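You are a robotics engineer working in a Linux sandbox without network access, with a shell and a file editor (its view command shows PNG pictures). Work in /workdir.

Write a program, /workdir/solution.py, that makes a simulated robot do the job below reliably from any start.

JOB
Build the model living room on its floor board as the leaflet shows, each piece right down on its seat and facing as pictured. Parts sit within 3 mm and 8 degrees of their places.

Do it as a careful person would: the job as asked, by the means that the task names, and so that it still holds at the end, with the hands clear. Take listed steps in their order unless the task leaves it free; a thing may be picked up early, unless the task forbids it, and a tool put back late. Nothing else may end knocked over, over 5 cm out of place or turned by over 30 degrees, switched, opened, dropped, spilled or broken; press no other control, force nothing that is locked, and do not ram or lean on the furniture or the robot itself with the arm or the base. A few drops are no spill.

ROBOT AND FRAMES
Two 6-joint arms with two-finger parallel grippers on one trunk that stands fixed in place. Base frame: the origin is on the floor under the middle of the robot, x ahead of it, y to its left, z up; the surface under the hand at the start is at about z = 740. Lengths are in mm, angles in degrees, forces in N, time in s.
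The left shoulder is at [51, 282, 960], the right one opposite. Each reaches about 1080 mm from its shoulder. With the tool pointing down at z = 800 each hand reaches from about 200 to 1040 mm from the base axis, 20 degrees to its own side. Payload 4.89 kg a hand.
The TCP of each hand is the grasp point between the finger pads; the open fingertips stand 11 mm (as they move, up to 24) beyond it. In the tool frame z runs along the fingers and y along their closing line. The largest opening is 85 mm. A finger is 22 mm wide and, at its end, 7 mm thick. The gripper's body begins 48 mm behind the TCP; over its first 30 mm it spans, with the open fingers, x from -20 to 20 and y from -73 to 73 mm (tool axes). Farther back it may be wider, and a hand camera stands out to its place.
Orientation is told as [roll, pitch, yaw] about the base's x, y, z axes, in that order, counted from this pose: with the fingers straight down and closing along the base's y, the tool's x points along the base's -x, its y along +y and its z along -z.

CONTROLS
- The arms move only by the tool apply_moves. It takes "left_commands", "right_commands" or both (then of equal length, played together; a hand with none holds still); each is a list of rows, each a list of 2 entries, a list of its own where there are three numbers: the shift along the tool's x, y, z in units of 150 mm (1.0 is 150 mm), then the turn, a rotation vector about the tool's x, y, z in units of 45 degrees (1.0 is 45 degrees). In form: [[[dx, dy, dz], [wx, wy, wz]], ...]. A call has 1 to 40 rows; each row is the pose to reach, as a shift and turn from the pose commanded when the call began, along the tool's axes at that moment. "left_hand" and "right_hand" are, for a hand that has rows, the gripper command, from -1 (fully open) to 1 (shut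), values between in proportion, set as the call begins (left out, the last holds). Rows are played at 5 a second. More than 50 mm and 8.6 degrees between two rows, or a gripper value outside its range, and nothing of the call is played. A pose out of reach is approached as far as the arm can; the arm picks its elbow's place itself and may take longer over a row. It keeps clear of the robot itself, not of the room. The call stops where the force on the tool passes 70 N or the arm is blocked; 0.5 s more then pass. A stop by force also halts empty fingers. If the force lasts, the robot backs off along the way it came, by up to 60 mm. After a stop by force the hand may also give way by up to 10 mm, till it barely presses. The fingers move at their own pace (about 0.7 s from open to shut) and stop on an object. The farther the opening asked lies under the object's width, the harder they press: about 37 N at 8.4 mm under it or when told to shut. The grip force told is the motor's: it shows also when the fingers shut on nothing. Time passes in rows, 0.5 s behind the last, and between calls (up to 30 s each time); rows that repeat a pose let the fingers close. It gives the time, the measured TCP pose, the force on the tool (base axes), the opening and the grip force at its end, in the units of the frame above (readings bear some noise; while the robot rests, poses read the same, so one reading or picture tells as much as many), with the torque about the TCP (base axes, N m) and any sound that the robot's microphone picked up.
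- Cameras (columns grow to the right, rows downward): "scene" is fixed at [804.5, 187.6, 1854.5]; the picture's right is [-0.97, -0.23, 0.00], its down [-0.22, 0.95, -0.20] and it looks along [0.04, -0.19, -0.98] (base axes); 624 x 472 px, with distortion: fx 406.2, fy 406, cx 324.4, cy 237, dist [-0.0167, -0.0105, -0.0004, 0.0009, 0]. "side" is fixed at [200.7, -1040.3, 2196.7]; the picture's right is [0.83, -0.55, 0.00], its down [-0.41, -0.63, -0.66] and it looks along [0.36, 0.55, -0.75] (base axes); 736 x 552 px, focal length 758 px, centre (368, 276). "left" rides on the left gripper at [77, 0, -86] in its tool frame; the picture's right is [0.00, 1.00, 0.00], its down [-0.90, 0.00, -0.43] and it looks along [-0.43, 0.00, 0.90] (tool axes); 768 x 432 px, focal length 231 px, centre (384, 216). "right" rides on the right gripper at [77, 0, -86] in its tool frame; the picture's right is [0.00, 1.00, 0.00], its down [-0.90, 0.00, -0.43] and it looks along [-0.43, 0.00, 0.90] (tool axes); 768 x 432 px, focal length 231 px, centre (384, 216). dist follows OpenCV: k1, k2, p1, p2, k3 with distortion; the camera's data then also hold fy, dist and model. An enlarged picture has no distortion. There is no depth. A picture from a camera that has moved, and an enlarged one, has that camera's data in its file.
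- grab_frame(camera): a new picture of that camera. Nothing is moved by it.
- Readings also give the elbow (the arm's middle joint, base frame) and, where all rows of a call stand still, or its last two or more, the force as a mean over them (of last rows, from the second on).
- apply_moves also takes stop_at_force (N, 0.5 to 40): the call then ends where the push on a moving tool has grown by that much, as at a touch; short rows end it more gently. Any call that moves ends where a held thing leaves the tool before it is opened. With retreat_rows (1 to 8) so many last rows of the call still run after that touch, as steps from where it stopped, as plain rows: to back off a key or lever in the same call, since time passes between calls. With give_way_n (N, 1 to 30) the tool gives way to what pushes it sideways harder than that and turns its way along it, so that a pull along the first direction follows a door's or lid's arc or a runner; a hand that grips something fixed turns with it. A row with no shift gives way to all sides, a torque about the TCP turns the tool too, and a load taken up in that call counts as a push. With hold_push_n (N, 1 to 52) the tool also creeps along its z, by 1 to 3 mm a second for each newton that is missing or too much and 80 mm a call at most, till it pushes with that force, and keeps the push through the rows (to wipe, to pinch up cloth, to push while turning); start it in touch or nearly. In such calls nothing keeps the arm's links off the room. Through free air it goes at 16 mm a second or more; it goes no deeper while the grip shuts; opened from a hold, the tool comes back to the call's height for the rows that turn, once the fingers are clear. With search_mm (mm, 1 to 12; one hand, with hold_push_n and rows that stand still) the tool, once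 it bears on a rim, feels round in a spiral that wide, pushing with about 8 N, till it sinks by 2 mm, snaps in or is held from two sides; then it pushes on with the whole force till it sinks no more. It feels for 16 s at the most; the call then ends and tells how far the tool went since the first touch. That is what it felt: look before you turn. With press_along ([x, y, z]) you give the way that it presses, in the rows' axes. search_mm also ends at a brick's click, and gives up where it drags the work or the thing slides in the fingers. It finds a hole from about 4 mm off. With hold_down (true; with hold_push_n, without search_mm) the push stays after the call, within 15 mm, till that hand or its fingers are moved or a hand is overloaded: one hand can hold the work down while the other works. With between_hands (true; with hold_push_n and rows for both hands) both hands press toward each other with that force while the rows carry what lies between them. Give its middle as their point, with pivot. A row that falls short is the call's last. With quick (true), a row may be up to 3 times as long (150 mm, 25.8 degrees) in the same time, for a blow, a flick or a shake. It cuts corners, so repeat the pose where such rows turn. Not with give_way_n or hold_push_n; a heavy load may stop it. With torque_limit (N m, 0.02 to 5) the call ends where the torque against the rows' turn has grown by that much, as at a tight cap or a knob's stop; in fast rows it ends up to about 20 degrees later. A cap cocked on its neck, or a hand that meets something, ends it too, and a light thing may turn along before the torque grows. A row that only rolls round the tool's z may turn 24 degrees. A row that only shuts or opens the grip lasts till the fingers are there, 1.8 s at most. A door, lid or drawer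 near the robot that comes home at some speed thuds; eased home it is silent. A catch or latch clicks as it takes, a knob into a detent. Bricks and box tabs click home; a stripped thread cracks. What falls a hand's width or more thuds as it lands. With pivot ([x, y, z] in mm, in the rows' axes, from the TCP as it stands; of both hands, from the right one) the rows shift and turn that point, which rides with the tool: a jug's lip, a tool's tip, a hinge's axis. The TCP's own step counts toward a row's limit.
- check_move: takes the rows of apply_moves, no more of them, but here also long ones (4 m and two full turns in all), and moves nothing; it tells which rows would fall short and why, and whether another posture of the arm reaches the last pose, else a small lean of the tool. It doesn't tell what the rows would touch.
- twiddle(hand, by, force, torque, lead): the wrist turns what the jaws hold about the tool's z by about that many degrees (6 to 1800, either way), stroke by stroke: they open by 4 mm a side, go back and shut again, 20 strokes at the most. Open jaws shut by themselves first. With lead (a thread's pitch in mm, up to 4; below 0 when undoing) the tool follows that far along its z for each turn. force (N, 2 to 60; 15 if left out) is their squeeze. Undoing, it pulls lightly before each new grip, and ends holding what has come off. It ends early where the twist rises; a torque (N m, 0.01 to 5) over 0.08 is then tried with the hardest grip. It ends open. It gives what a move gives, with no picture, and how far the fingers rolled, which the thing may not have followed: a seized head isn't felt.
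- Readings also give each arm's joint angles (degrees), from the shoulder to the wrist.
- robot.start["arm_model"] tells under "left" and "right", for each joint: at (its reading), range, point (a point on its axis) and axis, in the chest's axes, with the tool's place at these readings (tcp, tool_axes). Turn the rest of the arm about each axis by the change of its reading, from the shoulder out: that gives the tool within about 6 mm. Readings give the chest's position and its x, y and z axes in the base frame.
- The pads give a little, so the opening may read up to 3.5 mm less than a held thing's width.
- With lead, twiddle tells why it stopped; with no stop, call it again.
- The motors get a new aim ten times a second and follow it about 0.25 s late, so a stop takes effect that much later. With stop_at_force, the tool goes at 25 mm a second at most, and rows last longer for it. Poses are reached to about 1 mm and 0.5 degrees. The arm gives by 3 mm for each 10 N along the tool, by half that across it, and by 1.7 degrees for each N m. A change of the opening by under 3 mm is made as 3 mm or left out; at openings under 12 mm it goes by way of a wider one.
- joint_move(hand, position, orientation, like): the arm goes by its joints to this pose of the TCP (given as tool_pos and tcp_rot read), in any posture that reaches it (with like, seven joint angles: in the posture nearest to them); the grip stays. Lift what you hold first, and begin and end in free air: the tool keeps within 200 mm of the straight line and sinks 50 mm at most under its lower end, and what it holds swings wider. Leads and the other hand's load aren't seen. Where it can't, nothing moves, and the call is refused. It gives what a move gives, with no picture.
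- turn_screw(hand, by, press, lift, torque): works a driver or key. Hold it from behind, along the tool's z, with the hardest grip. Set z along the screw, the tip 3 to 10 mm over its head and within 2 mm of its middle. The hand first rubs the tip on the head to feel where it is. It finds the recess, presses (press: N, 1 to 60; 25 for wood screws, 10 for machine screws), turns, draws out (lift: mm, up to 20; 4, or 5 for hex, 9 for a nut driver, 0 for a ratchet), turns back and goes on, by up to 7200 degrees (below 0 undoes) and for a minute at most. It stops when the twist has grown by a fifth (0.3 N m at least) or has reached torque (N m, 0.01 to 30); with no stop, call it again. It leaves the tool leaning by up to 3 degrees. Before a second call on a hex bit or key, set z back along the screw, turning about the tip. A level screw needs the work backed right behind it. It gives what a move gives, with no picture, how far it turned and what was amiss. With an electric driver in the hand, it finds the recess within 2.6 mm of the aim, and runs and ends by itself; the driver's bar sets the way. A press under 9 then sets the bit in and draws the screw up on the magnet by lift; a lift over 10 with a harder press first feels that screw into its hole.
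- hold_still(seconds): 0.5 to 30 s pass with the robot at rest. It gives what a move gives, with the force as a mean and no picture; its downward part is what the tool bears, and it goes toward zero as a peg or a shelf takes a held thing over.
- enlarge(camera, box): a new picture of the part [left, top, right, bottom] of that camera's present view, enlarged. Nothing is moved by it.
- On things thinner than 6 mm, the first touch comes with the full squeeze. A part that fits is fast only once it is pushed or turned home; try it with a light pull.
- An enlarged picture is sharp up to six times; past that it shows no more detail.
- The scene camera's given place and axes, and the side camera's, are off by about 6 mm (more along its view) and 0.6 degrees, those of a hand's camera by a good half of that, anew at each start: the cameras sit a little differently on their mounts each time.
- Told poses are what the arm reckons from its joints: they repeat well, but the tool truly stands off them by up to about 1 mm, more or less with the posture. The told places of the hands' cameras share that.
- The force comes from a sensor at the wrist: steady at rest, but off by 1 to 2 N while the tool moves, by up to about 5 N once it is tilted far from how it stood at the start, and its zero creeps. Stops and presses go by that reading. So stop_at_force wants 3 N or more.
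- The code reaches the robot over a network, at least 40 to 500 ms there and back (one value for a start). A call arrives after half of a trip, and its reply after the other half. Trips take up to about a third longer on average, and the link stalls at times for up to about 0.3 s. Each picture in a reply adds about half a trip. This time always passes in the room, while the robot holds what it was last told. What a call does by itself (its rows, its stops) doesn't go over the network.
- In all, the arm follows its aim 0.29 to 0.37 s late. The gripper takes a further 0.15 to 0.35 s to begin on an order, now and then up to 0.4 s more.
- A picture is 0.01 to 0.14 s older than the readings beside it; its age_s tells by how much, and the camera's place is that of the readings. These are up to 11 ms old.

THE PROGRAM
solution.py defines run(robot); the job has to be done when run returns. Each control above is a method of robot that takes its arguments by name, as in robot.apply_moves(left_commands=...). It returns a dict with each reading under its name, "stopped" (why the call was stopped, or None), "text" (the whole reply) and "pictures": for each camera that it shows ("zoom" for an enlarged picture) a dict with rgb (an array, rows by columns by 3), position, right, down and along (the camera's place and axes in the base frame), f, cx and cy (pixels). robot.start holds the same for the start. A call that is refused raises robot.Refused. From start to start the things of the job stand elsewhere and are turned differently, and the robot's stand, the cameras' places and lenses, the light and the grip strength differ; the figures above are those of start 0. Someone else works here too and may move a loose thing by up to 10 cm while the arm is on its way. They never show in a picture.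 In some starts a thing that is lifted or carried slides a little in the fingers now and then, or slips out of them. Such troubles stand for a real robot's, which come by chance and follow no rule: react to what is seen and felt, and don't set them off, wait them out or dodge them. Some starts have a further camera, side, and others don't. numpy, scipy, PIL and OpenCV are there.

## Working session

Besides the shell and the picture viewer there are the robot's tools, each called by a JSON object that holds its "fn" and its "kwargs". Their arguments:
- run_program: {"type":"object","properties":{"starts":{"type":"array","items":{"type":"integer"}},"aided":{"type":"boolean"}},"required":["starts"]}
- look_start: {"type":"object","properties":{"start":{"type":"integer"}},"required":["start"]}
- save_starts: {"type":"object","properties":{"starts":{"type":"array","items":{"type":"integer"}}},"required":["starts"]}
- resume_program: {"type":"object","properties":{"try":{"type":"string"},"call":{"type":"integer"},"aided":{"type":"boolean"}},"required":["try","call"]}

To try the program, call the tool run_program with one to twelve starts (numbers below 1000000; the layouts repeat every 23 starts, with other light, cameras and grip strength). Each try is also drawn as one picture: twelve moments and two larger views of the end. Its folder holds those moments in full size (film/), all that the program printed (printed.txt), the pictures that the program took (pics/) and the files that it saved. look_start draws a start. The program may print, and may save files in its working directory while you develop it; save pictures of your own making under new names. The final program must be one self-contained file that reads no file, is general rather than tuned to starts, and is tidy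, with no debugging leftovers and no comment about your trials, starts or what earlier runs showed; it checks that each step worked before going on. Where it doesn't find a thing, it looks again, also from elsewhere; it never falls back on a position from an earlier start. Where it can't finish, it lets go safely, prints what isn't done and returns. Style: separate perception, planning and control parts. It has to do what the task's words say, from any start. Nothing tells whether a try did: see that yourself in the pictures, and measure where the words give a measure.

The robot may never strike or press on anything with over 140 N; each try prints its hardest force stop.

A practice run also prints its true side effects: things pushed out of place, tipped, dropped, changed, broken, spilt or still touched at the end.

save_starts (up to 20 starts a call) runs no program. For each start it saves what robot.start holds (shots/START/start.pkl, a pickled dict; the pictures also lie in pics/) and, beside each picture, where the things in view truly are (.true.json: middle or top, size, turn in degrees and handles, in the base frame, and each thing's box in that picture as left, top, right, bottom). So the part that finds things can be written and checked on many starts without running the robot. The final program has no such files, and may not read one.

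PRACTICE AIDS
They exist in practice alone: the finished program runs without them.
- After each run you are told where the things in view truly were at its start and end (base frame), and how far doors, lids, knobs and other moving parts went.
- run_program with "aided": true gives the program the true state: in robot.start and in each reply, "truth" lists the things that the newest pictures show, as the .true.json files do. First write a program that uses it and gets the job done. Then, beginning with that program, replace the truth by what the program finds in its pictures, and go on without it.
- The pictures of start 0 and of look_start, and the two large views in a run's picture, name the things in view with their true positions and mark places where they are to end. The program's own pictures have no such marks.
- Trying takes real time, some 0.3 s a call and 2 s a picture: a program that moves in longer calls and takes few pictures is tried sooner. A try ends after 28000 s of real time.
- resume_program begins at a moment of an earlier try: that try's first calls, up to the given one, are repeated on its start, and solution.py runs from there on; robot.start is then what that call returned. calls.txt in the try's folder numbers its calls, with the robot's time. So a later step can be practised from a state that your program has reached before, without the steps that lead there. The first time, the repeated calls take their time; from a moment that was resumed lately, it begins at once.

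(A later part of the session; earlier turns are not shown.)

```bash
cd /workdir && cat src/p4b*.py src/p7*.py
```

```text
# ======================================================================================
# Perception: the room and the cameras
# ======================================================================================

TABLE_HEIGHT = 740.0
TABLE_AROUND_BOARD = np.array([400.0, 580.0])


class Piece:
    """One thing in the room: its pose (None: not known) and the seat that it has been put on."""

    def __init__(self, part):
        self.part, self.pose, self.seat = part, None, None
        self.failed_grasps = []

    @property
    def middle(self):
        return apply(self.pose, self.part.middle)

    @property
    def corners(self):
        return apply(self.pose, self.part.hull.corners)


class Room:
    """What is known of the board, the leaflet and the pieces."""

    def __init__(self):
        self.board, self.leaflet = Piece(BOARD), Piece(LEAFLET)
        self.pieces = [Piece(seat.part) for step in STEPS for seat in step]

    @property
    def table(self):
        return TABLE_HEIGHT if self.board.pose is None else self.board.pose[2, 3]

    def things(self, but=None):
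        return [thing for thing in (self.board, self.leaflet, *self.pieces)
                if thing.pose is not None and thing is not but]

    def blinds(self, but=None):
        """The bodies that may hide a thing, lowered a little so as not to hide what is on them."""
        return [(thing.part.solids, shift(z=-1.5) @ thing.pose) for thing in self.things(but)]

    def over_board(self, points, margin=0.0):
        local = apply(inverse(self.board.pose), points)[..., :2]
        return (np.abs(local) < BOARD.size[:2] / 2 + margin).all(axis=-1)

    def ground(self, step):
        """Points all over the table and the board's floor."""
        centre = (800, 0, self.table) if self.board.pose is None else self.board.pose[:3, 3]
        points = lattice(TABLE_AROUND_BOARD.max(), step)
        points = points[(np.abs(points[:, :2]) <= TABLE_AROUND_BOARD).all(axis=1)] + centre
        if self.board.pose is not None:
            points[self.over_board(points), 2] += BOARD_HEIGHT
        return points

    def bare_table(self, view):
        points = self.ground(18)
        points = points[points[:, 2] < self.table + 1]
        return points[view.sees(points, self.blinds())]

    def loose(self):
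        return [piece for piece in self.pieces if piece.pose is not None and piece.seat is None]

    def lost(self):
        return [piece for piece in self.pieces if piece.pose is None]

    def on_seat(self, seat):
        return next((piece for piece in self.pieces if piece.seat is seat), None)

    def seat_pose(self, seat):
        return next(thing.pose for thing in self.things() if thing.part is seat.on) @ seat.pose


def nearest_like(part, target, frame):
    """Of the poses that are as good as the target, the one that is turned most like the frame."""
    local = target[:3, :3].T @ frame[:3, :3]
    angle = heading((local[0, 0] + local[1, 1], local[1, 0] - local[0, 1]))
    if part.turns:
        angle = np.round(angle * part.turns / 360) * 360 / part.turns
    return target @ turn(Z, angle)


def fit_board(room, view, radius):
    """The board's pose as it shows in a view whose camera may be off by some radius."""
    frames = [turn(Z, angle, room.board.middle) @ room.board.pose for angle in (-1.5, 0, 1.5)]
    offsets = np.vstack([lattice(radius, 3) + k * radius / 3 * Z for k in range(-2, 3)])
    frame = best_nearby(BOARD, frames, offsets, view, 3.0, screened=True)[0]
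    for reach in (7.0, 2.5):
        fit = fit_part(BOARD, frame, [view], (6, 6, 6, 0.5, 0.5, 1), reach=reach,
                       others=room.blinds(room.board))
        frame = fit.pose
    return fit


def find_leaflet(room, view):
    """The pose behind the board in which the leaflet's margin is lighter than all round it."""
    def border(grown):
        x, low, high = 212 + grown, 3 - grown, 307 + grown
        corners = [(-x, 0, high), (-x, 0, low), (x, 0, low), (x, 0, high), (-x, 0, high)]
        return np.vstack([np.linspace(a, b, 18)[1:-1] for a, b in itertools.pairwise(corners)])

    def contrast(frame, offsets):
        inside, outside = (sample(light, view.project(apply(frame @ LEAFLET_PLANE, border(grown)),
                                                      offsets)) for grown in (-4, 5))
        return np.tanh((inside - outside) / 0.4).mean(axis=1)

    light, frame = np.log(view.smooth(1.5)[..., 0] + 1), room.board.pose @ shift(220) @ turn(Z, -90)
    for offsets, angles in ((lattice(180, 4), range(-20, 21, 2)), (lattice(8, 1), (-1, 0, 1))):
        scores = np.array([contrast(frame @ turn(Z, angle), offsets) for angle in angles])
        angle, offset = np.unravel_index(scores.argmax(), scores.shape)
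        frame = pose(offsets[offset]) @ frame @ turn(Z, angles[angle])
    return frame


def board_correction(room, view):
    """The small shift that takes things from where a hand's view shows them to the board's frame."""
    fit = fit_part(BOARD, room.board.pose, [view], (0.7, 0.7, 0.7, 0.01, 0.01, 0.01), reach=2.5,
                   others=room.blinds(room.board))
    trusted = fit.support > 0.5 and fit.seen > 150
    return room.board.pose @ inverse(fit.pose) if trusted else np.eye(4)


class Eyes:
    """Takes pictures and makes views of them, with the errors of the cameras taken out."""

    def __init__(self, robot, room):
        self.robot, self.room = robot, room
        self.lenses = robot.start["pictures"]
        self.mount_error = {camera: np.eye(4) for camera in self.lenses}
        self.arm_error = {hand: np.zeros(3) for hand in HANDS}

    def enlarged(self, camera, box):
        return self.robot.enlarge(camera=camera, box=[float(n) for n in box])["pictures"]["zoom"]

    def overview(self, camera):
        """A sharp view of the whole table from a fixed camera."""
        whole = self.robot.grab_frame(camera=camera)["pictures"][camera]
        place = told_pose(whole) @ self.mount_error[camera]
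        rough = View(whole, place)
        pixels = rough.project(self.room.ground(40) + 40 * Z).clip(0, rough.size)
        low, high, size = pixels.min(axis=0), pixels.max(axis=0), rough.size / 2.7
        counts = np.ceil((high - low - 0.06 * size) / (0.94 * size)).astype(int).clip(1)
        corners = [np.linspace(low[k], high[k] - size[k], counts[k]).clip(0, rough.size[k] - size[k])
                   for k in (0, 1)]
        tiles = [self.enlarged(camera, np.r_[at, at + size]) for at in itertools.product(*corners)]
        view = View(mosaic(whole, tiles, 2.5), place)
        view.balance(self.room.bare_table(view))
        return view

    def align(self, camera, view):
        """Corrects a fixed camera's pose by how the board shows in its view."""
        fit = fit_board(self.room, view, 30)
        if fit.support > 0.5:
            true = self.room.board.pose @ inverse(fit.pose) @ view.camera
            self.mount_error[camera] = self.mount_error[camera] @ inverse(view.camera) @ true
            view.camera = true

    def from_hand(self, arm, picture):
        told = pose(self.arm_error[arm.hand]) @ told_pose(picture)
        arm.stands_at(told @ inverse(CAMERA_MOUNT))
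        return View(picture, told @ self.mount_error[arm.hand],
                    [(hand_solids(round(arm.gap)), arm.tool)])

    def middling(self, arm):
        """The middle of a hand camera's view, with the fingertips in it."""
        size = np.array(self.lenses[arm.hand]["rgb"].shape[1::-1])
        return self.from_hand(arm, self.enlarged(arm.hand, np.r_[0.18 * size, 0.82 * size]))

    def wide(self, arm):
        view = self.from_hand(arm, self.robot.grab_frame(camera=arm.hand)["pictures"][arm.hand])
        view.balance(self.room.bare_table(view))
        return view

    def close(self, arm, wide, points, margin):
        """The part of a hand camera's wide view that shows the points and a margin, enlarged."""
        pixels = wide.project(points, margin * np.vstack([np.eye(3), -np.eye(3)]))
        pixels = pixels.reshape(-1, 2).clip(0, wide.size)
        low, high = pixels.min(axis=0), pixels.max(axis=0)
        half = wide.size * np.clip(((high - low) / wide.size).max(), 0.25, 1) / 2
        if half[0] > 0.4 * wide.size[0]:
            return wide
        middle = np.clip((low + high) / 2, half, wide.size - half)
        view = self.from_hand(arm, self.enlarged(arm.hand, np.r_[middle - half, middle + half]))
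        grid = (lattice(0.45, 0.05)[:, :2] + 0.5) * view.size
        in_wide = (grid - view.centre) * wide.focal / view.focal + wide.centre
        view.rgb *= np.median((sample(wide.rgb, in_wide) + 1) / (sample(view.rgb, grid) + 1), axis=0)
        return view

    def calibrate(self, shots):
        """Finds the errors of the hands' cameras, and the board, from (hand, view, board fit)s."""
        corners = lattice(100, 100) + BOARD_HEIGHT * Z
        start, hands = self.room.board.pose, list(HANDS)
        pinned = {}

        def unpack(values):
            return ({hand: motion(values[6 * k:6 * k + 6]) for k, hand in enumerate(hands)},
                    {hand: HANDS[hand] * values[12:15] / 2 for hand in hands},
                    start @ pose(values[15:18]) @ turn(Z, values[18]))

        def misfit(values):
            mounts, arms, board = unpack(values)
            rows = [values[:15] * np.r_[np.tile([0.1, 0.1, 0.05, 1, 1, 1], 2), [0.2] * 3]]
            for hand, view, fit in shots:
                camera = pose(arms[hand]) @ view.camera @ mounts[hand]
                rows.append(apply(camera @ inverse(view.camera) @ fit.pose - board, corners).ravel())
            rows += [6 * apply(CAMERA_MOUNT @ mounts[hand], tcp) for hand, tcp in pinned.items()]
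            return np.concatenate(rows)

        values = least_squares(misfit, np.zeros(19), loss="soft_l1").x
        for hand, error in unpack(values)[0].items():
            mount = CAMERA_MOUNT @ error
            views = [view.moved_to(mount) for owner, view, _ in shots if owner == hand]
            pads = max((fit_part(OPEN_PADS, shift(z=z), views, (2, 2, 3, 0.02, 0.02, 0.02), reach=2)
                        for z in (0, -2.5, 2.5, -5, 5)), key=lambda fit: fit.support)
            if pads.support > 0.55:
                pinned[hand] = apply(inverse(mount), pads.pose[:3, 3])
        mounts, self.arm_error, self.room.board.pose = unpack(least_squares(misfit, values).x)
        self.mount_error.update(mounts)


def recheck(room, view, pieces):
    """Corrects the loose pieces by a view; those it should show and doesn't are lost or unseated."""
    for piece in pieces:
        if piece.pose is None or not view.contains(piece.corners).all():
            continue
        others = room.blinds(piece)
        sighting = settle(piece.part, piece.pose, view, others, lenience=0.3)
        if sighting.share < 0.7:
            continue
        if piece.seat is not None:
            piece.seat = piece.seat if sighting.quality > 0.6 * CONVINCING else None
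            continue
        if sighting.quality < CONVINCING_NEARBY:
            sighting = find_near(piece.part, piece.pose, view, others, [9], 0.3)
        if sighting.quality < 0.6 * CONVINCING:
            piece.pose = None
        elif sighting.quality > CONVINCING:
            piece.pose = level(piece.pose, sighting.pose)


def level(resting, frame):
    """The frame's place and heading, with the height and lean of a resting pose."""
    angle = turn_between(resting, frame)[2]
    return pose((frame - resting)[:3, 3] * [1, 1, 0]) @ turn(Z, angle, resting[:3, 3]) @ resting


def find_lost(room, view, ground=None):
    """Searches a view for the pieces whose places aren't known, the large ones first."""
    ground = room.ground(3) if ground is None else ground
    ground = ground[view.contains(ground)]
    for any_way_up, enough in ((False, 0.62), (True, CONVINCING)):
        for piece in sorted(room.pieces, key=lambda piece: -piece.part.radius):
            if piece.pose is None:
                part, others = piece.part, room.blinds()
                rests = part.rests()
                best = search(part, rests[:1], view, ground, others)
                if any_way_up:
                    low = [rest for rest in rests[1:] if apply(rest, part.balance)[2] < 33]
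                    fallen = search(part, low, view, ground, others)
                    best = fallen if fallen.quality > best.quality + 0.1 else best
                if best.quality > enough:
                    piece.pose = best.pose


# ======================================================================================
# The job
# ======================================================================================

ATTEMPTS, MOVES_PER_ATTEMPT = 6, 5


def clear_away(worker, piece):
    """Puts a piece that is in the way somewhere else on the table."""
    if piece is None:
        raise Setback("there is no way to grip it")
    worker.inspect(piece, *worker.look_at(piece))
    move = clearing_move(piece, worker.room)
    if move is None:
        raise Setback(f"the {piece.part.name} is in the way and can't be gripped")
    arm = worker.use(move.hand)
    worker.pick_up(arm, piece, move)
    worker.set_down(arm, move)


def attempt(worker, seat, number):
    """Tries to bring a piece onto a seat, by way of the table if it needs another grip."""
    room, place = worker.room, worker.room.seat_pose(seat)
    loose = [piece for piece in room.pieces if piece.part is seat.part and piece.seat is None]
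    if all(piece.pose is None for piece in loose):
        worker.hunt(loose[0])
    piece = min((piece for piece in loose if piece.pose is not None),
                key=lambda piece: distance(piece.pose, place) + 300 * len(piece.failed_grasps))
    for _ in range(MOVES_PER_ATTEMPT):
        views, lost = worker.look_at(piece), room.lost()
        if worker.check_seated(piece, seat, *views):
            return
        worker.inspect(piece, *views)
        if room.lost() != lost and number < ATTEMPTS // 2:
            raise Setback("something near it has been moved")
        move, to_seat = plan(piece, place, room)
        if move is None:
            clear_away(worker, in_the_way(piece, place if to_seat else piece.pose, room))
            continue
        arm = worker.use(move.hand)
        worker.pick_up(arm, piece, move)
        if not to_seat:
            worker.set_down(arm, move)
        elif worker.mount(arm, move, seat):
            return


def regroup(worker, setbacks):
    """After a setback: frees the hands and looks where everything is now."""
    for _ in range(3):
        try:
            worker.recover()
            return worker.survey()
        except setbacks as setback:
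            print(f"While clearing the hands: {setback}")


def open_seats(room, step):
    """The seats of a step that are free and whose carriers are in place."""
    carriers = [BOARD] + [piece.part for piece in room.pieces if piece.seat is not None]
    return [seat for seat in step if room.on_seat(seat) is None and seat.on in carriers]


def build(worker, setbacks):
    for step, number in itertools.product(STEPS, range(ATTEMPTS)):
        for seat in open_seats(worker.room, step):
            try:
                attempt(worker, seat, number)
            except setbacks as setback:
                print(f"{seat.part.name}: {setback}")
                regroup(worker, setbacks)


def run(robot):
    worker, setbacks = Worker(robot), (Setback, robot.Refused)
    try:
        worker.get_bearings()
        for _ in range(2):
            build(worker, setbacks)
            regroup(worker, setbacks)
            if all(piece.seat is not None for piece in worker.room.pieces):
                break
    except setbacks as setback:
        print(f"Giving up: {setback}")
    missing = [piece.part.name for piece in worker.room.pieces if piece.seat is None]
    print(f"Not in place: {', '.join(missing)}." if missing else "The model is built.")
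```

```bash
cd /workdir && cat src/p5*.py
```

```text
# ======================================================================================
# Planning: clearance and routes
# ======================================================================================

Load = namedtuple("Load", "piece pose width")  # pose: the piece's, in the tool frame


class Terrain:
    """The table and all on it as maps of heights, with the things widened by a margin."""

    CORNER, SHAPE, CELLS_PER_MM = np.array([300.0, -850.0]), (2100, 3200), 2

    def __init__(self, room, but=None):
        self.table, self.maps = room.table, {}
        self.shapes = sorted((apply(thing.pose, solid.corners) for thing in room.things(but)
                              for solid in thing.part.solids), key=lambda shape: shape[:, 2].max())

    def heights(self, margin):
        """In tenths of a mm over the table."""
        if margin not in self.maps:
            heights = self.maps[margin] = np.zeros(self.SHAPE, np.int16)
            ring = margin * unit([step for step in lattice(2, 1)[:, :2] if np.abs(step).max() == 2])
            for shape in self.shapes:
                cells = (shape[:, None, :2] + ring - self.CORNER) * self.CELLS_PER_MM - 0.5
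                border = cv2.convexHull(np.int32(16 * cells.reshape(-1, 2)[:, ::-1]).copy())
                cv2.fillConvexPoly(heights, border, 10 * (shape[:, 2].max() - self.table), shift=4)
        return self.maps[margin]

    def headroom(self, frames, points, margin):
        """For each frame, the least height over the terrain of points given in that frame."""
        frames = np.float32(frames).reshape(-1, 4, 4)
        world = frames[:, :3, :3] @ np.float32(points).T + frames[:, :3, 3:]
        row, column = (np.int32((world[:, k] - float(self.CORNER[k])) * self.CELLS_PER_MM)
                       .clip(0, self.SHAPE[k] - 1) for k in (0, 1))
        ground = self.heights(margin)[row, column] * np.float32(0.1)
        return (world[:, 2] - ground).min(axis=1) - self.table


@functools.cache
def hand_points(gap, wider):
    """Points on the fingers, and on the rest of the hand, swept between two openings."""
    boxes = hand_boxes(gap, wider)
    slim = boxes[:, 1, 0] - boxes[:, 0, 0] < 25
    return tuple(np.vstack([block(*box.T).cloud(spacing) for box in boxes[chosen]])
                 for chosen, spacing in ((slim, 4), (~slim, 9)))


def arm_clear(hand, tools, terrain):
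    """Whether the wrist's joints stay well over the terrain."""
    links = solve_arm(hand, np.reshape(tools, (-1, 4, 4))).links[:, 1:]
    frames = np.tile(np.eye(4), links.shape[:2] + (1, 1))
    frames[..., :3, 3] = links
    return terrain.headroom(frames, [0 * Z], 60).reshape(links.shape[:2]).min(axis=1) > 70


def in_the_open(hand, tools, gap, load, terrain, margin=12):
    """Whether hand, wrist and load keep a margin from everything in each of the poses."""
    points = list(hand_points(round(gap), round(gap)))
    if load:
        points.append(apply(load.pose, load.piece.part.cloud))
    headroom = terrain.headroom(tools, np.vstack(points), margin)
    return (headroom > margin - 2) & arm_clear(hand, tools, terrain)


def drawn_in(hand, tool, slack):
    """The pose, moved level toward the shoulder as far as the arm needs to keep some slack."""
    inward = unit((shoulder(hand) - solve_arm(hand, tool).links[-1]) * [1, 1, 0])
    for _ in range(3):
        tool = pose(inward * max(slack - solve_arm(hand, tool).slack, 0)) @ tool
    return tool


def stand_off(hand, tool, gap, terrain, least):
    """The pose, drawn back along the fingers, in which the empty hand is in the open."""
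    poses = [drawn_in(hand, tool @ shift(z=-back), 3) for back in np.arange(least, least + 50, 8)]
    for margin in (12, 4, 1):
        clear = in_the_open(hand, poses, gap, None, terrain, margin)
        if clear.any():
            return poses[clear.argmax()]
    return poses[-1]


def gate(hand, tool, gap, load, terrain):
    """The lowest pose over this one in which the hand and its load have some room all round."""
    poses = [drawn_in(hand, shift(z=up) @ tool, 2) for up in np.arange(HOVER, 160, 6)]
    return poses[in_the_open(hand, poses, gap, load, terrain, 8).argmax()]


def by_joints(hand, start, goal, step=45.0, step_angle=8.0):
    """Poses from start (left out) to goal along which all joints turn evenly."""
    ends, count = [solve_arm(hand, tool).joints for tool in (start, goal)], 1
    while True:
        path = [tool_at(hand, joints) for joints in np.linspace(*ends, count + 1)]
        excess = max(max(np.linalg.norm((b - a)[:3, 3]) / step, angle_between(a, b) / step_angle)
                     for a, b in itertools.pairwise(path))
        if excess <= 1:
            return path[1:-1] + [goal]
        count = int(np.ceil(count * excess))


def route(hand, start, goal, gap, load, terrain):
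    """The lowest way up, across and down that stays clear of everything, or None."""
    def rising(tool, height):
        slack = min(solve_arm(hand, tool).slack, 10)
        return [drawn_in(hand, shift(z=up) @ tool, min(slack + up / 10, 10))
                for up in np.linspace(0, height, int(np.ceil(height / 30)) + 1)]

    for extra in (0, 15, 30, 50, 75, 100, 130, 170, 220):
        top = max(start[2, 3], goal[2, 3]) + extra
        for heights in ((extra, 0), (0, extra), (top - start[2, 3], top - goal[2, 3])):
            up, down = rising(start, heights[0]), rising(goal, heights[1])
            across = [up[-1]] + by_joints(hand, up[-1], down[-1], 12, 4)
            if (in_the_open(hand, across, gap, load, terrain).all()
                    and in_the_open(hand, down[1:] + across[:1], gap, load, terrain, 1).all()):
                return up[1:] + by_joints(hand, up[-1], down[-1], 35 if load else 45) + down[-2::-1]
    return None


def aimed(target, azimuth, lean, spin, distance, raised=18.0):
    """The tool pose whose camera sees a target somewhat above the middle of its picture."""
    sight = pose(target) @ turn(Z, azimuth) @ turn(Y, -lean) @ turn(Z, spin) @ TOOL_DOWN
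    return sight @ shift(z=-distance) @ turn(Y, -raised) @ turn(Z, 90) @ inverse(CAMERA_MOUNT)


def viewpoints(hand, now, piece, room, azimuths):
    """Tool poses, best first, for a good look at a piece from about one of the azimuths."""
    terrain, others, options = Terrain(room), room.blinds(piece), []
    skin = apply(piece.pose, thinned(60, piece.part.skin)[0]) + Z
    nearest = max(215, 2.4 * piece.part.radius)
    for azimuth, aside, lean in itertools.product(azimuths, (0, -25, 25, -50, 50), (36, 48, 24, 12)):
        eye = apply(aimed(piece.middle, azimuth + aside, lean, 0, nearest), CAMERA_MOUNT[:3, 3])
        cost = 5 * hidden_by(others, eye, skin).mean() + (aside / 50) ** 2 + abs(lean - 36) / 25
        options += [(cost + farther / 100, aimed(piece.middle, azimuth + aside, lean, spin,
                                                 nearest + farther))
                    for spin in range(0, 360, 45) for farther in (0, 50, 120)]
    costs, tools = (np.array(column) for column in zip(*options))
    posture = solve_arm(hand, tools)
    costs += np.abs(posture.joints - solve_arm(hand, now).joints).max(axis=1) / 200
    order = np.argsort(costs)
    order = order[in_reach(posture, 10)[order]]
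    return (tools[k] for k in order if in_the_open(hand, tools[k], FULL_GAP, None, terrain, 30)[0])


# ======================================================================================
# Planning: grasps and moves
# ======================================================================================

Grasps = namedtuple("Grasps", "poses widths centres costs")
# closing: the (tool pose, opening) stages by which the fingers tip a part before they grip it.
Move = namedtuple("Move", "hand grasp width take opening target release cost closing",
                  defaults=[()])

STEEPEST_TILT = 71
HOVER = 18.0
# From roomy to tight: the fingers' play on each side of a part, their clearance, and its cost.
ELBOW_ROOM = [(9, 7, 0.0), (6, 4, 0.3), (4, 2.5, 0.9), (3, 1, 2.0), (2, 0.4, 3.5)]


def pad_places(face):
    """Ways to lay a finger's pad on a rectangle, given as (low, high) in x and z.

    Gives rows of tilt, the fingertip's x and z, the x and z of the middle of contact, and cost.
    """
    side, back = (grid.ravel() for grid in np.mgrid[-10:11:2, 1:38:2])
    weight = np.minimum(back / 6, 1) * np.minimum((11.5 - np.abs(side)) / 5, 1) * (back < 30)
    middle, half = face.mean(axis=0), np.maximum(np.ptp(face, axis=0) / 2, 3)
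    strides = np.clip(half // 15, 1.5, 4)
    tips = np.array(list(itertools.product(*(
        middle[k] + lattice(half[k] + 12, strides[k], [[1]])[:, 0] for k in (0, 1)))))
    rows = []
    for tilt in range(-180, 180, 5):
        cos, sin = np.cos(np.radians(tilt)), np.sin(np.radians(tilt))
        pad = np.c_[side * cos + back * sin, back * cos - side * sin]
        inside = (half + 1 - np.abs(tips[:, None] + pad - middle)).clip(0, 2).prod(axis=2) / 4
        area, count = inside @ weight, inside.sum(axis=1) + 1e-6
        off_middle = (inside @ side / count / 8) ** 2 + ((inside @ back / count - 11) / 9) ** 2
        rows.append(np.c_[np.full(len(tips), tilt), tips, tips + inside @ pad / count[:, None],
                          off_middle, area][inside @ (back > 35) == 0])
    rows = np.vstack(rows)
    share = rows[:, 6] / rows[:, 6].max()
    rows[:, 5] -= 1.2 * np.log(share + 1e-6)
    rows = rows[share > 0.25, :6]
    rows = rows[np.argsort(rows[:, 5])]
    kinds = np.c_[rows[:, 0], np.round((rows[:, 3:5] - middle) / strides), rows[:, 5] // 0.4]
    return rows[np.unique(kinds, axis=0, return_index=True)[1]]


@functools.cache
def grasps(part):
    """All ways to grip a part, as tool poses in its frame."""
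    across = {"x": [turn(Z, 90)], "y": [np.eye(4)], "z": [turn(X, 90)],
              "o": [turn(Z, angle) for angle in range(0, 180, 20)]}
    tilted = {tilt: turn(Y, tilt) @ TOOL_DOWN for tilt in range(-180, 180, 5)}
    found = []
    for axis in part.clamp_axes:
        corners = apply(inverse(across[axis][0]), part.clamp.corners)
        near, far = corners[:, 1].min(), corners[:, 1].max()
        face = corners[corners[:, 1] > far - 0.3][:, ::2]
        places = pad_places(np.array([face.min(axis=0), face.max(axis=0)]))
        tips, centres = (np.insert(places[:, k:k + 2], 1, (near + far) / 2, axis=1) for k in (1, 3))
        poses = np.array([tilted[tilt] for tilt in places[:, 0]])
        poses[:, :3, 3] = tips - fingertip(far - near) * poses[:, :3, 2]
        found += [(base @ poses @ turn(Z, flip), np.full(len(poses), far - near),
                   apply(base, centres), places[:, 5]) for base in across[axis] for flip in (0, 180)]
    poses, widths, centres, costs = (np.concatenate(column) for column in zip(*found))
    return Grasps(poses, widths, centres, costs + 2 * ~shows_a_corner(part, poses))


def shows_a_corner(part, tools):
    """Whether the hand's camera sees an end of a held part, and so where along it the grip is."""
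    corners = block(*np.transpose([part.middle - part.size / 2, part.middle + part.size / 2])).corners
    local = (corners - tools[:, None, :3, 3]) @ tools[:, :3, :3]
    bearing = np.degrees(np.arctan2(*(local - CAMERA_MOUNT[:3, 3]).T[::2])).T
    nearer_half = local[..., 2] <= np.median(local[..., 2], axis=1, keepdims=True)
    return ((bearing > -55) & (bearing < 12) & nearer_half).any(axis=1)


def grasps_for(piece):
    """The grasps of its part, with those like the ones that have failed made dearer."""
    poses, widths, centres, costs = grasps(piece.part)
    for failed in piece.failed_grasps:
        costs = costs + 2 * (np.sum(poses[:, :3, :3] * failed[:3, :3], axis=(1, 2)) > 2.9)
    return Grasps(poses, widths, centres, costs)


def posture_costs(hand, tools):
    """How awkward each tool pose, and the one a little over it, is for the arm."""
    tilt = np.degrees(np.arccos(-tools[:, 2, 2].clip(-1, 1)))
    costs = np.full(len(tools), np.inf)
    fair = (tilt < STEEPEST_TILT) & (np.abs(tools[:, 2, 1]) < 0.75)
    low, high = solve_arm(hand, tools[fair]), solve_arm(hand, shift(z=HOVER) @ tools[fair])
    strain = 3 * np.exp(-np.minimum(low.slack, high.slack).clip(0) / 5)
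    costs[fair] = np.where(in_reach(low) & in_reach(high), (tilt[fair] / 50) ** 2 + strain
                           + (low.joints[:, 5] / 300) ** 2 + 8 * tools[fair, 2, 1] ** 2, np.inf)
    return costs


def elbow_room(hand, tools, widths, terrain, letting_go):
    """For each tool pose, the opening that there is room for and the cost of its tightness."""
    openings, costs = np.zeros(len(tools)), np.full(len(tools), np.inf)
    free = arm_clear(hand, tools, terrain)
    for (play, margin, cost), width in itertools.product(ELBOW_ROOM, np.unique(np.round(widths))):
        chosen = np.flatnonzero(free & np.isinf(costs) & (np.round(widths) == width))
        opening = min(width + (play + 2 if letting_go else 2 * play), FULL_GAP)
        fingers, body = hand_points(width, opening)
        for points, aside, over, back in ((fingers, margin, 1.8, 0), (body, 7, margin + 4, 0),
                                          (fingers, margin, 2, 25), (body, 7, 4, 45)):
            chosen = chosen[terrain.headroom(tools[chosen] @ shift(z=-back), points, aside) > over]
        lowest = terrain.headroom(tools[chosen], fingers, margin)
        openings[chosen], costs[chosen] = opening, cost + (4 - lowest).clip(0) ** 2 / 5
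    return openings, costs


def straddle(part, tool):
    """The span, along the tool's y, of what lies between the fingers; tool in the part's frame."""
    points = apply(inverse(tool), part.cloud)
    between = points[(np.abs(points[:, 0]) < 14) & (points[:, 2] < 27), 1]
    return (between.min(), between.max()) if len(between) else (0.0, 0.0)


def fits_hand(part, tool, gap):
    """Whether the part stays out of the hand's way; the tool is given in the part's frame."""
    boxes, points = hand_boxes(gap + 9), apply(inverse(tool), part.cloud)[:, None]
    return not ((points > boxes[:, 0] - 3.5) & (points < boxes[:, 1] + 3.5)).all(axis=2).any()


def best_move(hand, piece, start, target, terrain, limit=np.inf):
    """The cheapest way for a hand to take a piece from one pose to another, or None.

    With start None, it is the cheapest way to put the piece there.
    """
    part, (poses, widths, centres, costs) = piece.part, grasps_for(piece)
    levers = np.linalg.norm(((centres - part.balance) @ target[:3, :3].T)[:, :2], axis=1)
    costs = costs + levers / 40 + posture_costs(hand, target @ poses)
    if start is not None:
        costs = costs + posture_costs(hand, start @ poses)
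    order, best = np.argsort(costs), None
    for first in range(0, min(len(order), 6000), 150):
        batch = order[first:first + 150]
        batch = batch[costs[batch] < limit]
        if not len(batch):
            break
        releases, tight = elbow_room(hand, target @ poses[batch], widths[batch], terrain, True)
        totals, openings = costs[batch] + tight, releases.copy()
        if start is not None:
            left = totals < limit
            openings[left], tight = elbow_room(hand, start @ poses[batch[left]],
                                               widths[batch[left]], terrain, False)
            totals[left] += tight
        for k in np.argsort(totals):
            grasp, width = poses[batch[k]], widths[batch[k]]
            if totals[k] < limit and fits_hand(part, grasp, width):
                limit, take = totals[k], None if start is None else start @ grasp
                best = Move(hand, grasp, width, take, openings[k], target, releases[k], limit)
    return best


def cheapest_move(piece, start, targets, terrain):
    """The best move by either hand to one of the (pose, extra cost) targets, or None."""
    best = None
    for (target, extra), hand in itertools.product(targets, HANDS):
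        limit = best.cost - extra if best else np.inf
        move = limit > 0 and best_move(hand, piece, start, target, terrain, limit)
        best = move._replace(cost=move.cost + extra) if move else best
    return best


def like_targets(part, place, start):
    """The poses that are as good as a place, with the costs of turning a part to them."""
    return sorted(((like, angle_between(start, like) / (90 if part.turns else 400))
                   for like in part.likes(nearest_like(part, place, start), 40)),
                  key=lambda target: target[1])


def leant(target, lean):
    """A target with its top leaning a little toward the robot, which spares the arm's reach."""
    return turn(Y, -lean, target[:3, 3] - 10 * X) @ target


def within_reach(hand, load, target):
    """The target, leant by a little if need be, such that the arm can take the load there."""
    targets = np.array([leant(target, lean) for lean in np.arange(0, 2.6, 0.5)])
    costs = posture_costs(hand, targets @ inverse(load.pose))
    return next(iter(targets[np.isfinite(costs)]), None)


def tilted_into_reach(hand, tool, axis, about):
    """The tool pose, tilted as little as brings it within reach, or None."""
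    tools = np.array([turn(axis, tilt, about) @ tool for tilt in range(2, 50, 2)])
    return next(iter(tools[in_reach(solve_arm(hand, tools), 5)]), None)


def tipped_clear(hand, piece, grasp, centre, outward, terrain):
    """The tool pose in which a tipped slab has most room: its foot slid out or its top drawn in."""
    pulls = [pose(-outward * way) @ piece.pose for way in range(0, 46, 5)]
    tools = [tilted_into_reach(hand, pulled @ grasp, np.cross(outward, Z), apply(pulled, centre))
             for pulled in pulls]
    for margin, tool in itertools.product((18, 12, 8, 5, 2), tools):
        if tool is not None:
            slab = tool @ inverse(grasp)
            if ((slab - piece.pose)[:3, 3] @ outward > -3
                    and terrain.headroom(slab, piece.part.cloud, margin) > -3):
                return tool
    return None


def tipping_move(piece, target, terrain):
    """A move for a slab that stands out of reach: the fingers come aslant and tip it as they shut."""
    hand, part, start = nearer_hand(piece.middle), piece.part, piece.pose
    poses, widths, centres, costs = grasps_for(piece)
    plumb = np.flatnonzero(((start @ poses)[:, 2, 2] < -0.999) & (widths < 35))
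    costs = costs + np.linalg.norm((centres - part.balance)[:, :2], axis=1) / 60
    costs, options = costs[plumb] + posture_costs(hand, target @ poses[plumb]), []
    for k, cost in zip(plumb[np.isfinite(costs)], costs[np.isfinite(costs)]):
        tool = start @ poses[k]
        outward = tool[:3, 1] * np.sign(tool[:3, 1] @ (start[:3, 3] - shoulder(hand)))
        take = tilted_into_reach(hand, tool, np.cross(outward, Z), apply(start, centres[k]))
        if take is not None:
            options.append((cost + (angle_between(tool, take) / 25) ** 2, k, take, outward))
    for cost, k, take, outward in sorted(options, key=lambda option: option[0])[:150]:
        low, high = straddle(part, inverse(start) @ take)
        take = take @ shift(y=(low + high) / 2)
        opening, tight = elbow_room(hand, take[None], np.array([high - low]), terrain, False)
        release, snug = elbow_room(hand, (target @ poses[k])[None], widths[[k]], terrain, True)
        if not (np.isfinite(tight + snug) and in_reach(solve_arm(hand, take))
                and fits_hand(part, poses[k], widths[k])
                and fits_hand(part, inverse(start) @ take, high - low)):
            continue
        shut = tipped_clear(hand, piece, poses[k], centres[k], outward, terrain)
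        if shut is not None:
            shares = np.linspace(0, 1, max(2, int((high - low - widths[k]) / 3.5) + 1))
            closing = [(between(take, shut, share), np.interp(share, (0, 1), (high - low, widths[k])))
                       for share in shares]
            return Move(hand, poses[k], widths[k], take, opening[0], target, release[0], cost, closing)
    return None


def free_spots(piece, room, terrain):
    """Places on the table, in easy reach and best first, with room to put a piece down."""
    spots = room.ground(30)
    reach = np.min([np.linalg.norm((spots - shoulder(hand))[:, :2], axis=1) for hand in HANDS], 0)
    inside = np.abs(spots - room.board.middle)[:, :2] < TABLE_AROUND_BOARD - piece.part.radius - 40
    spots = spots[(reach > 560) & (reach < 830) & inside.all(axis=1)]
    frames = np.array([pose(spot) for spot in spots * [1, 1, 0] + room.table * Z])
    radius = np.hypot(*piece.part.size[:2]) / 2 if upright(piece.pose) else piece.part.radius
    roomy = sum(terrain.headroom(frames, [0 * Z], round(radius) + margin) > -1
                for margin in (70, 45, 25))
    costs, chosen = np.linalg.norm(spots - piece.middle, axis=1) - 110 * roomy, []
    for k in np.argsort(costs):
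        if roomy[k] and all(np.linalg.norm(spots[k] - other) > 150 for other in chosen):
            chosen.append(spots[k])
    return chosen[:6]


def landing(hand, load, room):
    """A pose on the table, upright if may be, where the hand can put its load down, or None."""
    piece, terrain = load.piece, Terrain(room, load.piece)
    for rest, spot in itertools.product(piece.part.rests(), free_spots(piece, room, terrain)):
        targets = np.array([pose(spot) @ turn(Z, angle) @ rest for angle in range(0, 360, 20)])
        tools = targets @ inverse(load.pose)
        costs = posture_costs(hand, tools) + elbow_room(
            hand, shift(z=3) @ tools, np.full(len(tools), load.width), terrain, True)[1]
        if np.isfinite(costs.min()):
            return targets[costs.argmin()]
    return None


def move_to_seat(piece, start, seat, terrain):
    """The best move onto a seat, or None; with start None, whichever way it could be gripped."""
    likes = like_targets(piece.part, seat, piece.pose if start is None else start)
    price = 0.5 if piece.part in WALLS else 2.0
    targets = [(leant(like, lean), extra + price * lean) for lean in range(4) for like, extra in likes]
    return cheapest_move(piece, start, targets, terrain)


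def move_to_stop(piece, stop, terrain):
    return (cheapest_move(piece, piece.pose, like_targets(piece.part, stop, piece.pose), terrain)
            or tipping_move(piece, stop, terrain))


def move_to_rest(piece, start, spot, rest, terrain):
    targets = [(pose(spot) @ turn(Z, angle) @ rest, 0) for angle in range(0, 360, 60)]
    return cheapest_move(piece, start, targets, terrain)


def clearing_move(piece, room):
    """A move to a free part of the table; it turns a fallen piece upright, or half-way there."""
    terrain = Terrain(room, piece)
    spots = free_spots(piece, room, terrain)[:3]
    if upright(piece.pose):
        moves = (move_to_stop(piece, pose(spot) @ turn(Z, -90), terrain) for spot in spots)
        return next(filter(None, moves), None)
    for spot, rest in itertools.product(spots, piece.part.rests()):
        move = move_to_rest(piece, piece.pose, spot, rest, terrain)
        if move and (upright(rest) or move_to_rest(piece, move.target, spot, np.eye(4), terrain)):
            return move
    return None


def plan(piece, seat, room):
    """The next move for a piece and whether it leads to the seat or only to a better grip.

    With no move, it tells whether the seat (and not the piece's own place) lacks the room.
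    """
    terrain = Terrain(room, piece)
    ideal, direct = (move_to_seat(piece, start, seat, terrain) for start in (None, piece.pose))
    if ideal is None or direct and direct.cost < ideal.cost + 4.5:
        return direct, True
    clearing = clearing_move(piece, room)
    spots = free_spots(piece, room, terrain) if clearing and upright(piece.pose) else []
    for spot, angle in itertools.product(spots, (0, -45, 45, -90, 90)):
        stop = pose(spot) @ turn(Z, heading(seat[:3, 0]) + angle)
        onward = move_to_seat(piece, stop, seat, terrain)
        move = onward and onward.cost < ideal.cost + 4 and move_to_stop(piece, stop, terrain)
        if move and not (direct and direct.cost < max(move.cost, onward.cost) + 1.5):
            return move, False
    return (direct, True) if direct else (clearing, False)


def in_the_way(piece, place, room):
    """The loose piece that takes most room from a piece at a place, or None."""
    def crowding(other):
        apart = other.corners[:, None, :2] - apply(place, piece.part.cloud[::5])[:, :2]
        inside = other.part.hull.distance(apply(inverse(other.pose) @ place, piece.part.cloud))
        nearest = min(np.linalg.norm(apart, axis=2).min(), inside.min())
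        return other.corners[:, 2].max() - place[2, 3] + 30 - nearest

    loose = [other for other in room.loose() if other is not piece and crowding(other) > 0]
    return max(loose, key=crowding, default=None)
```

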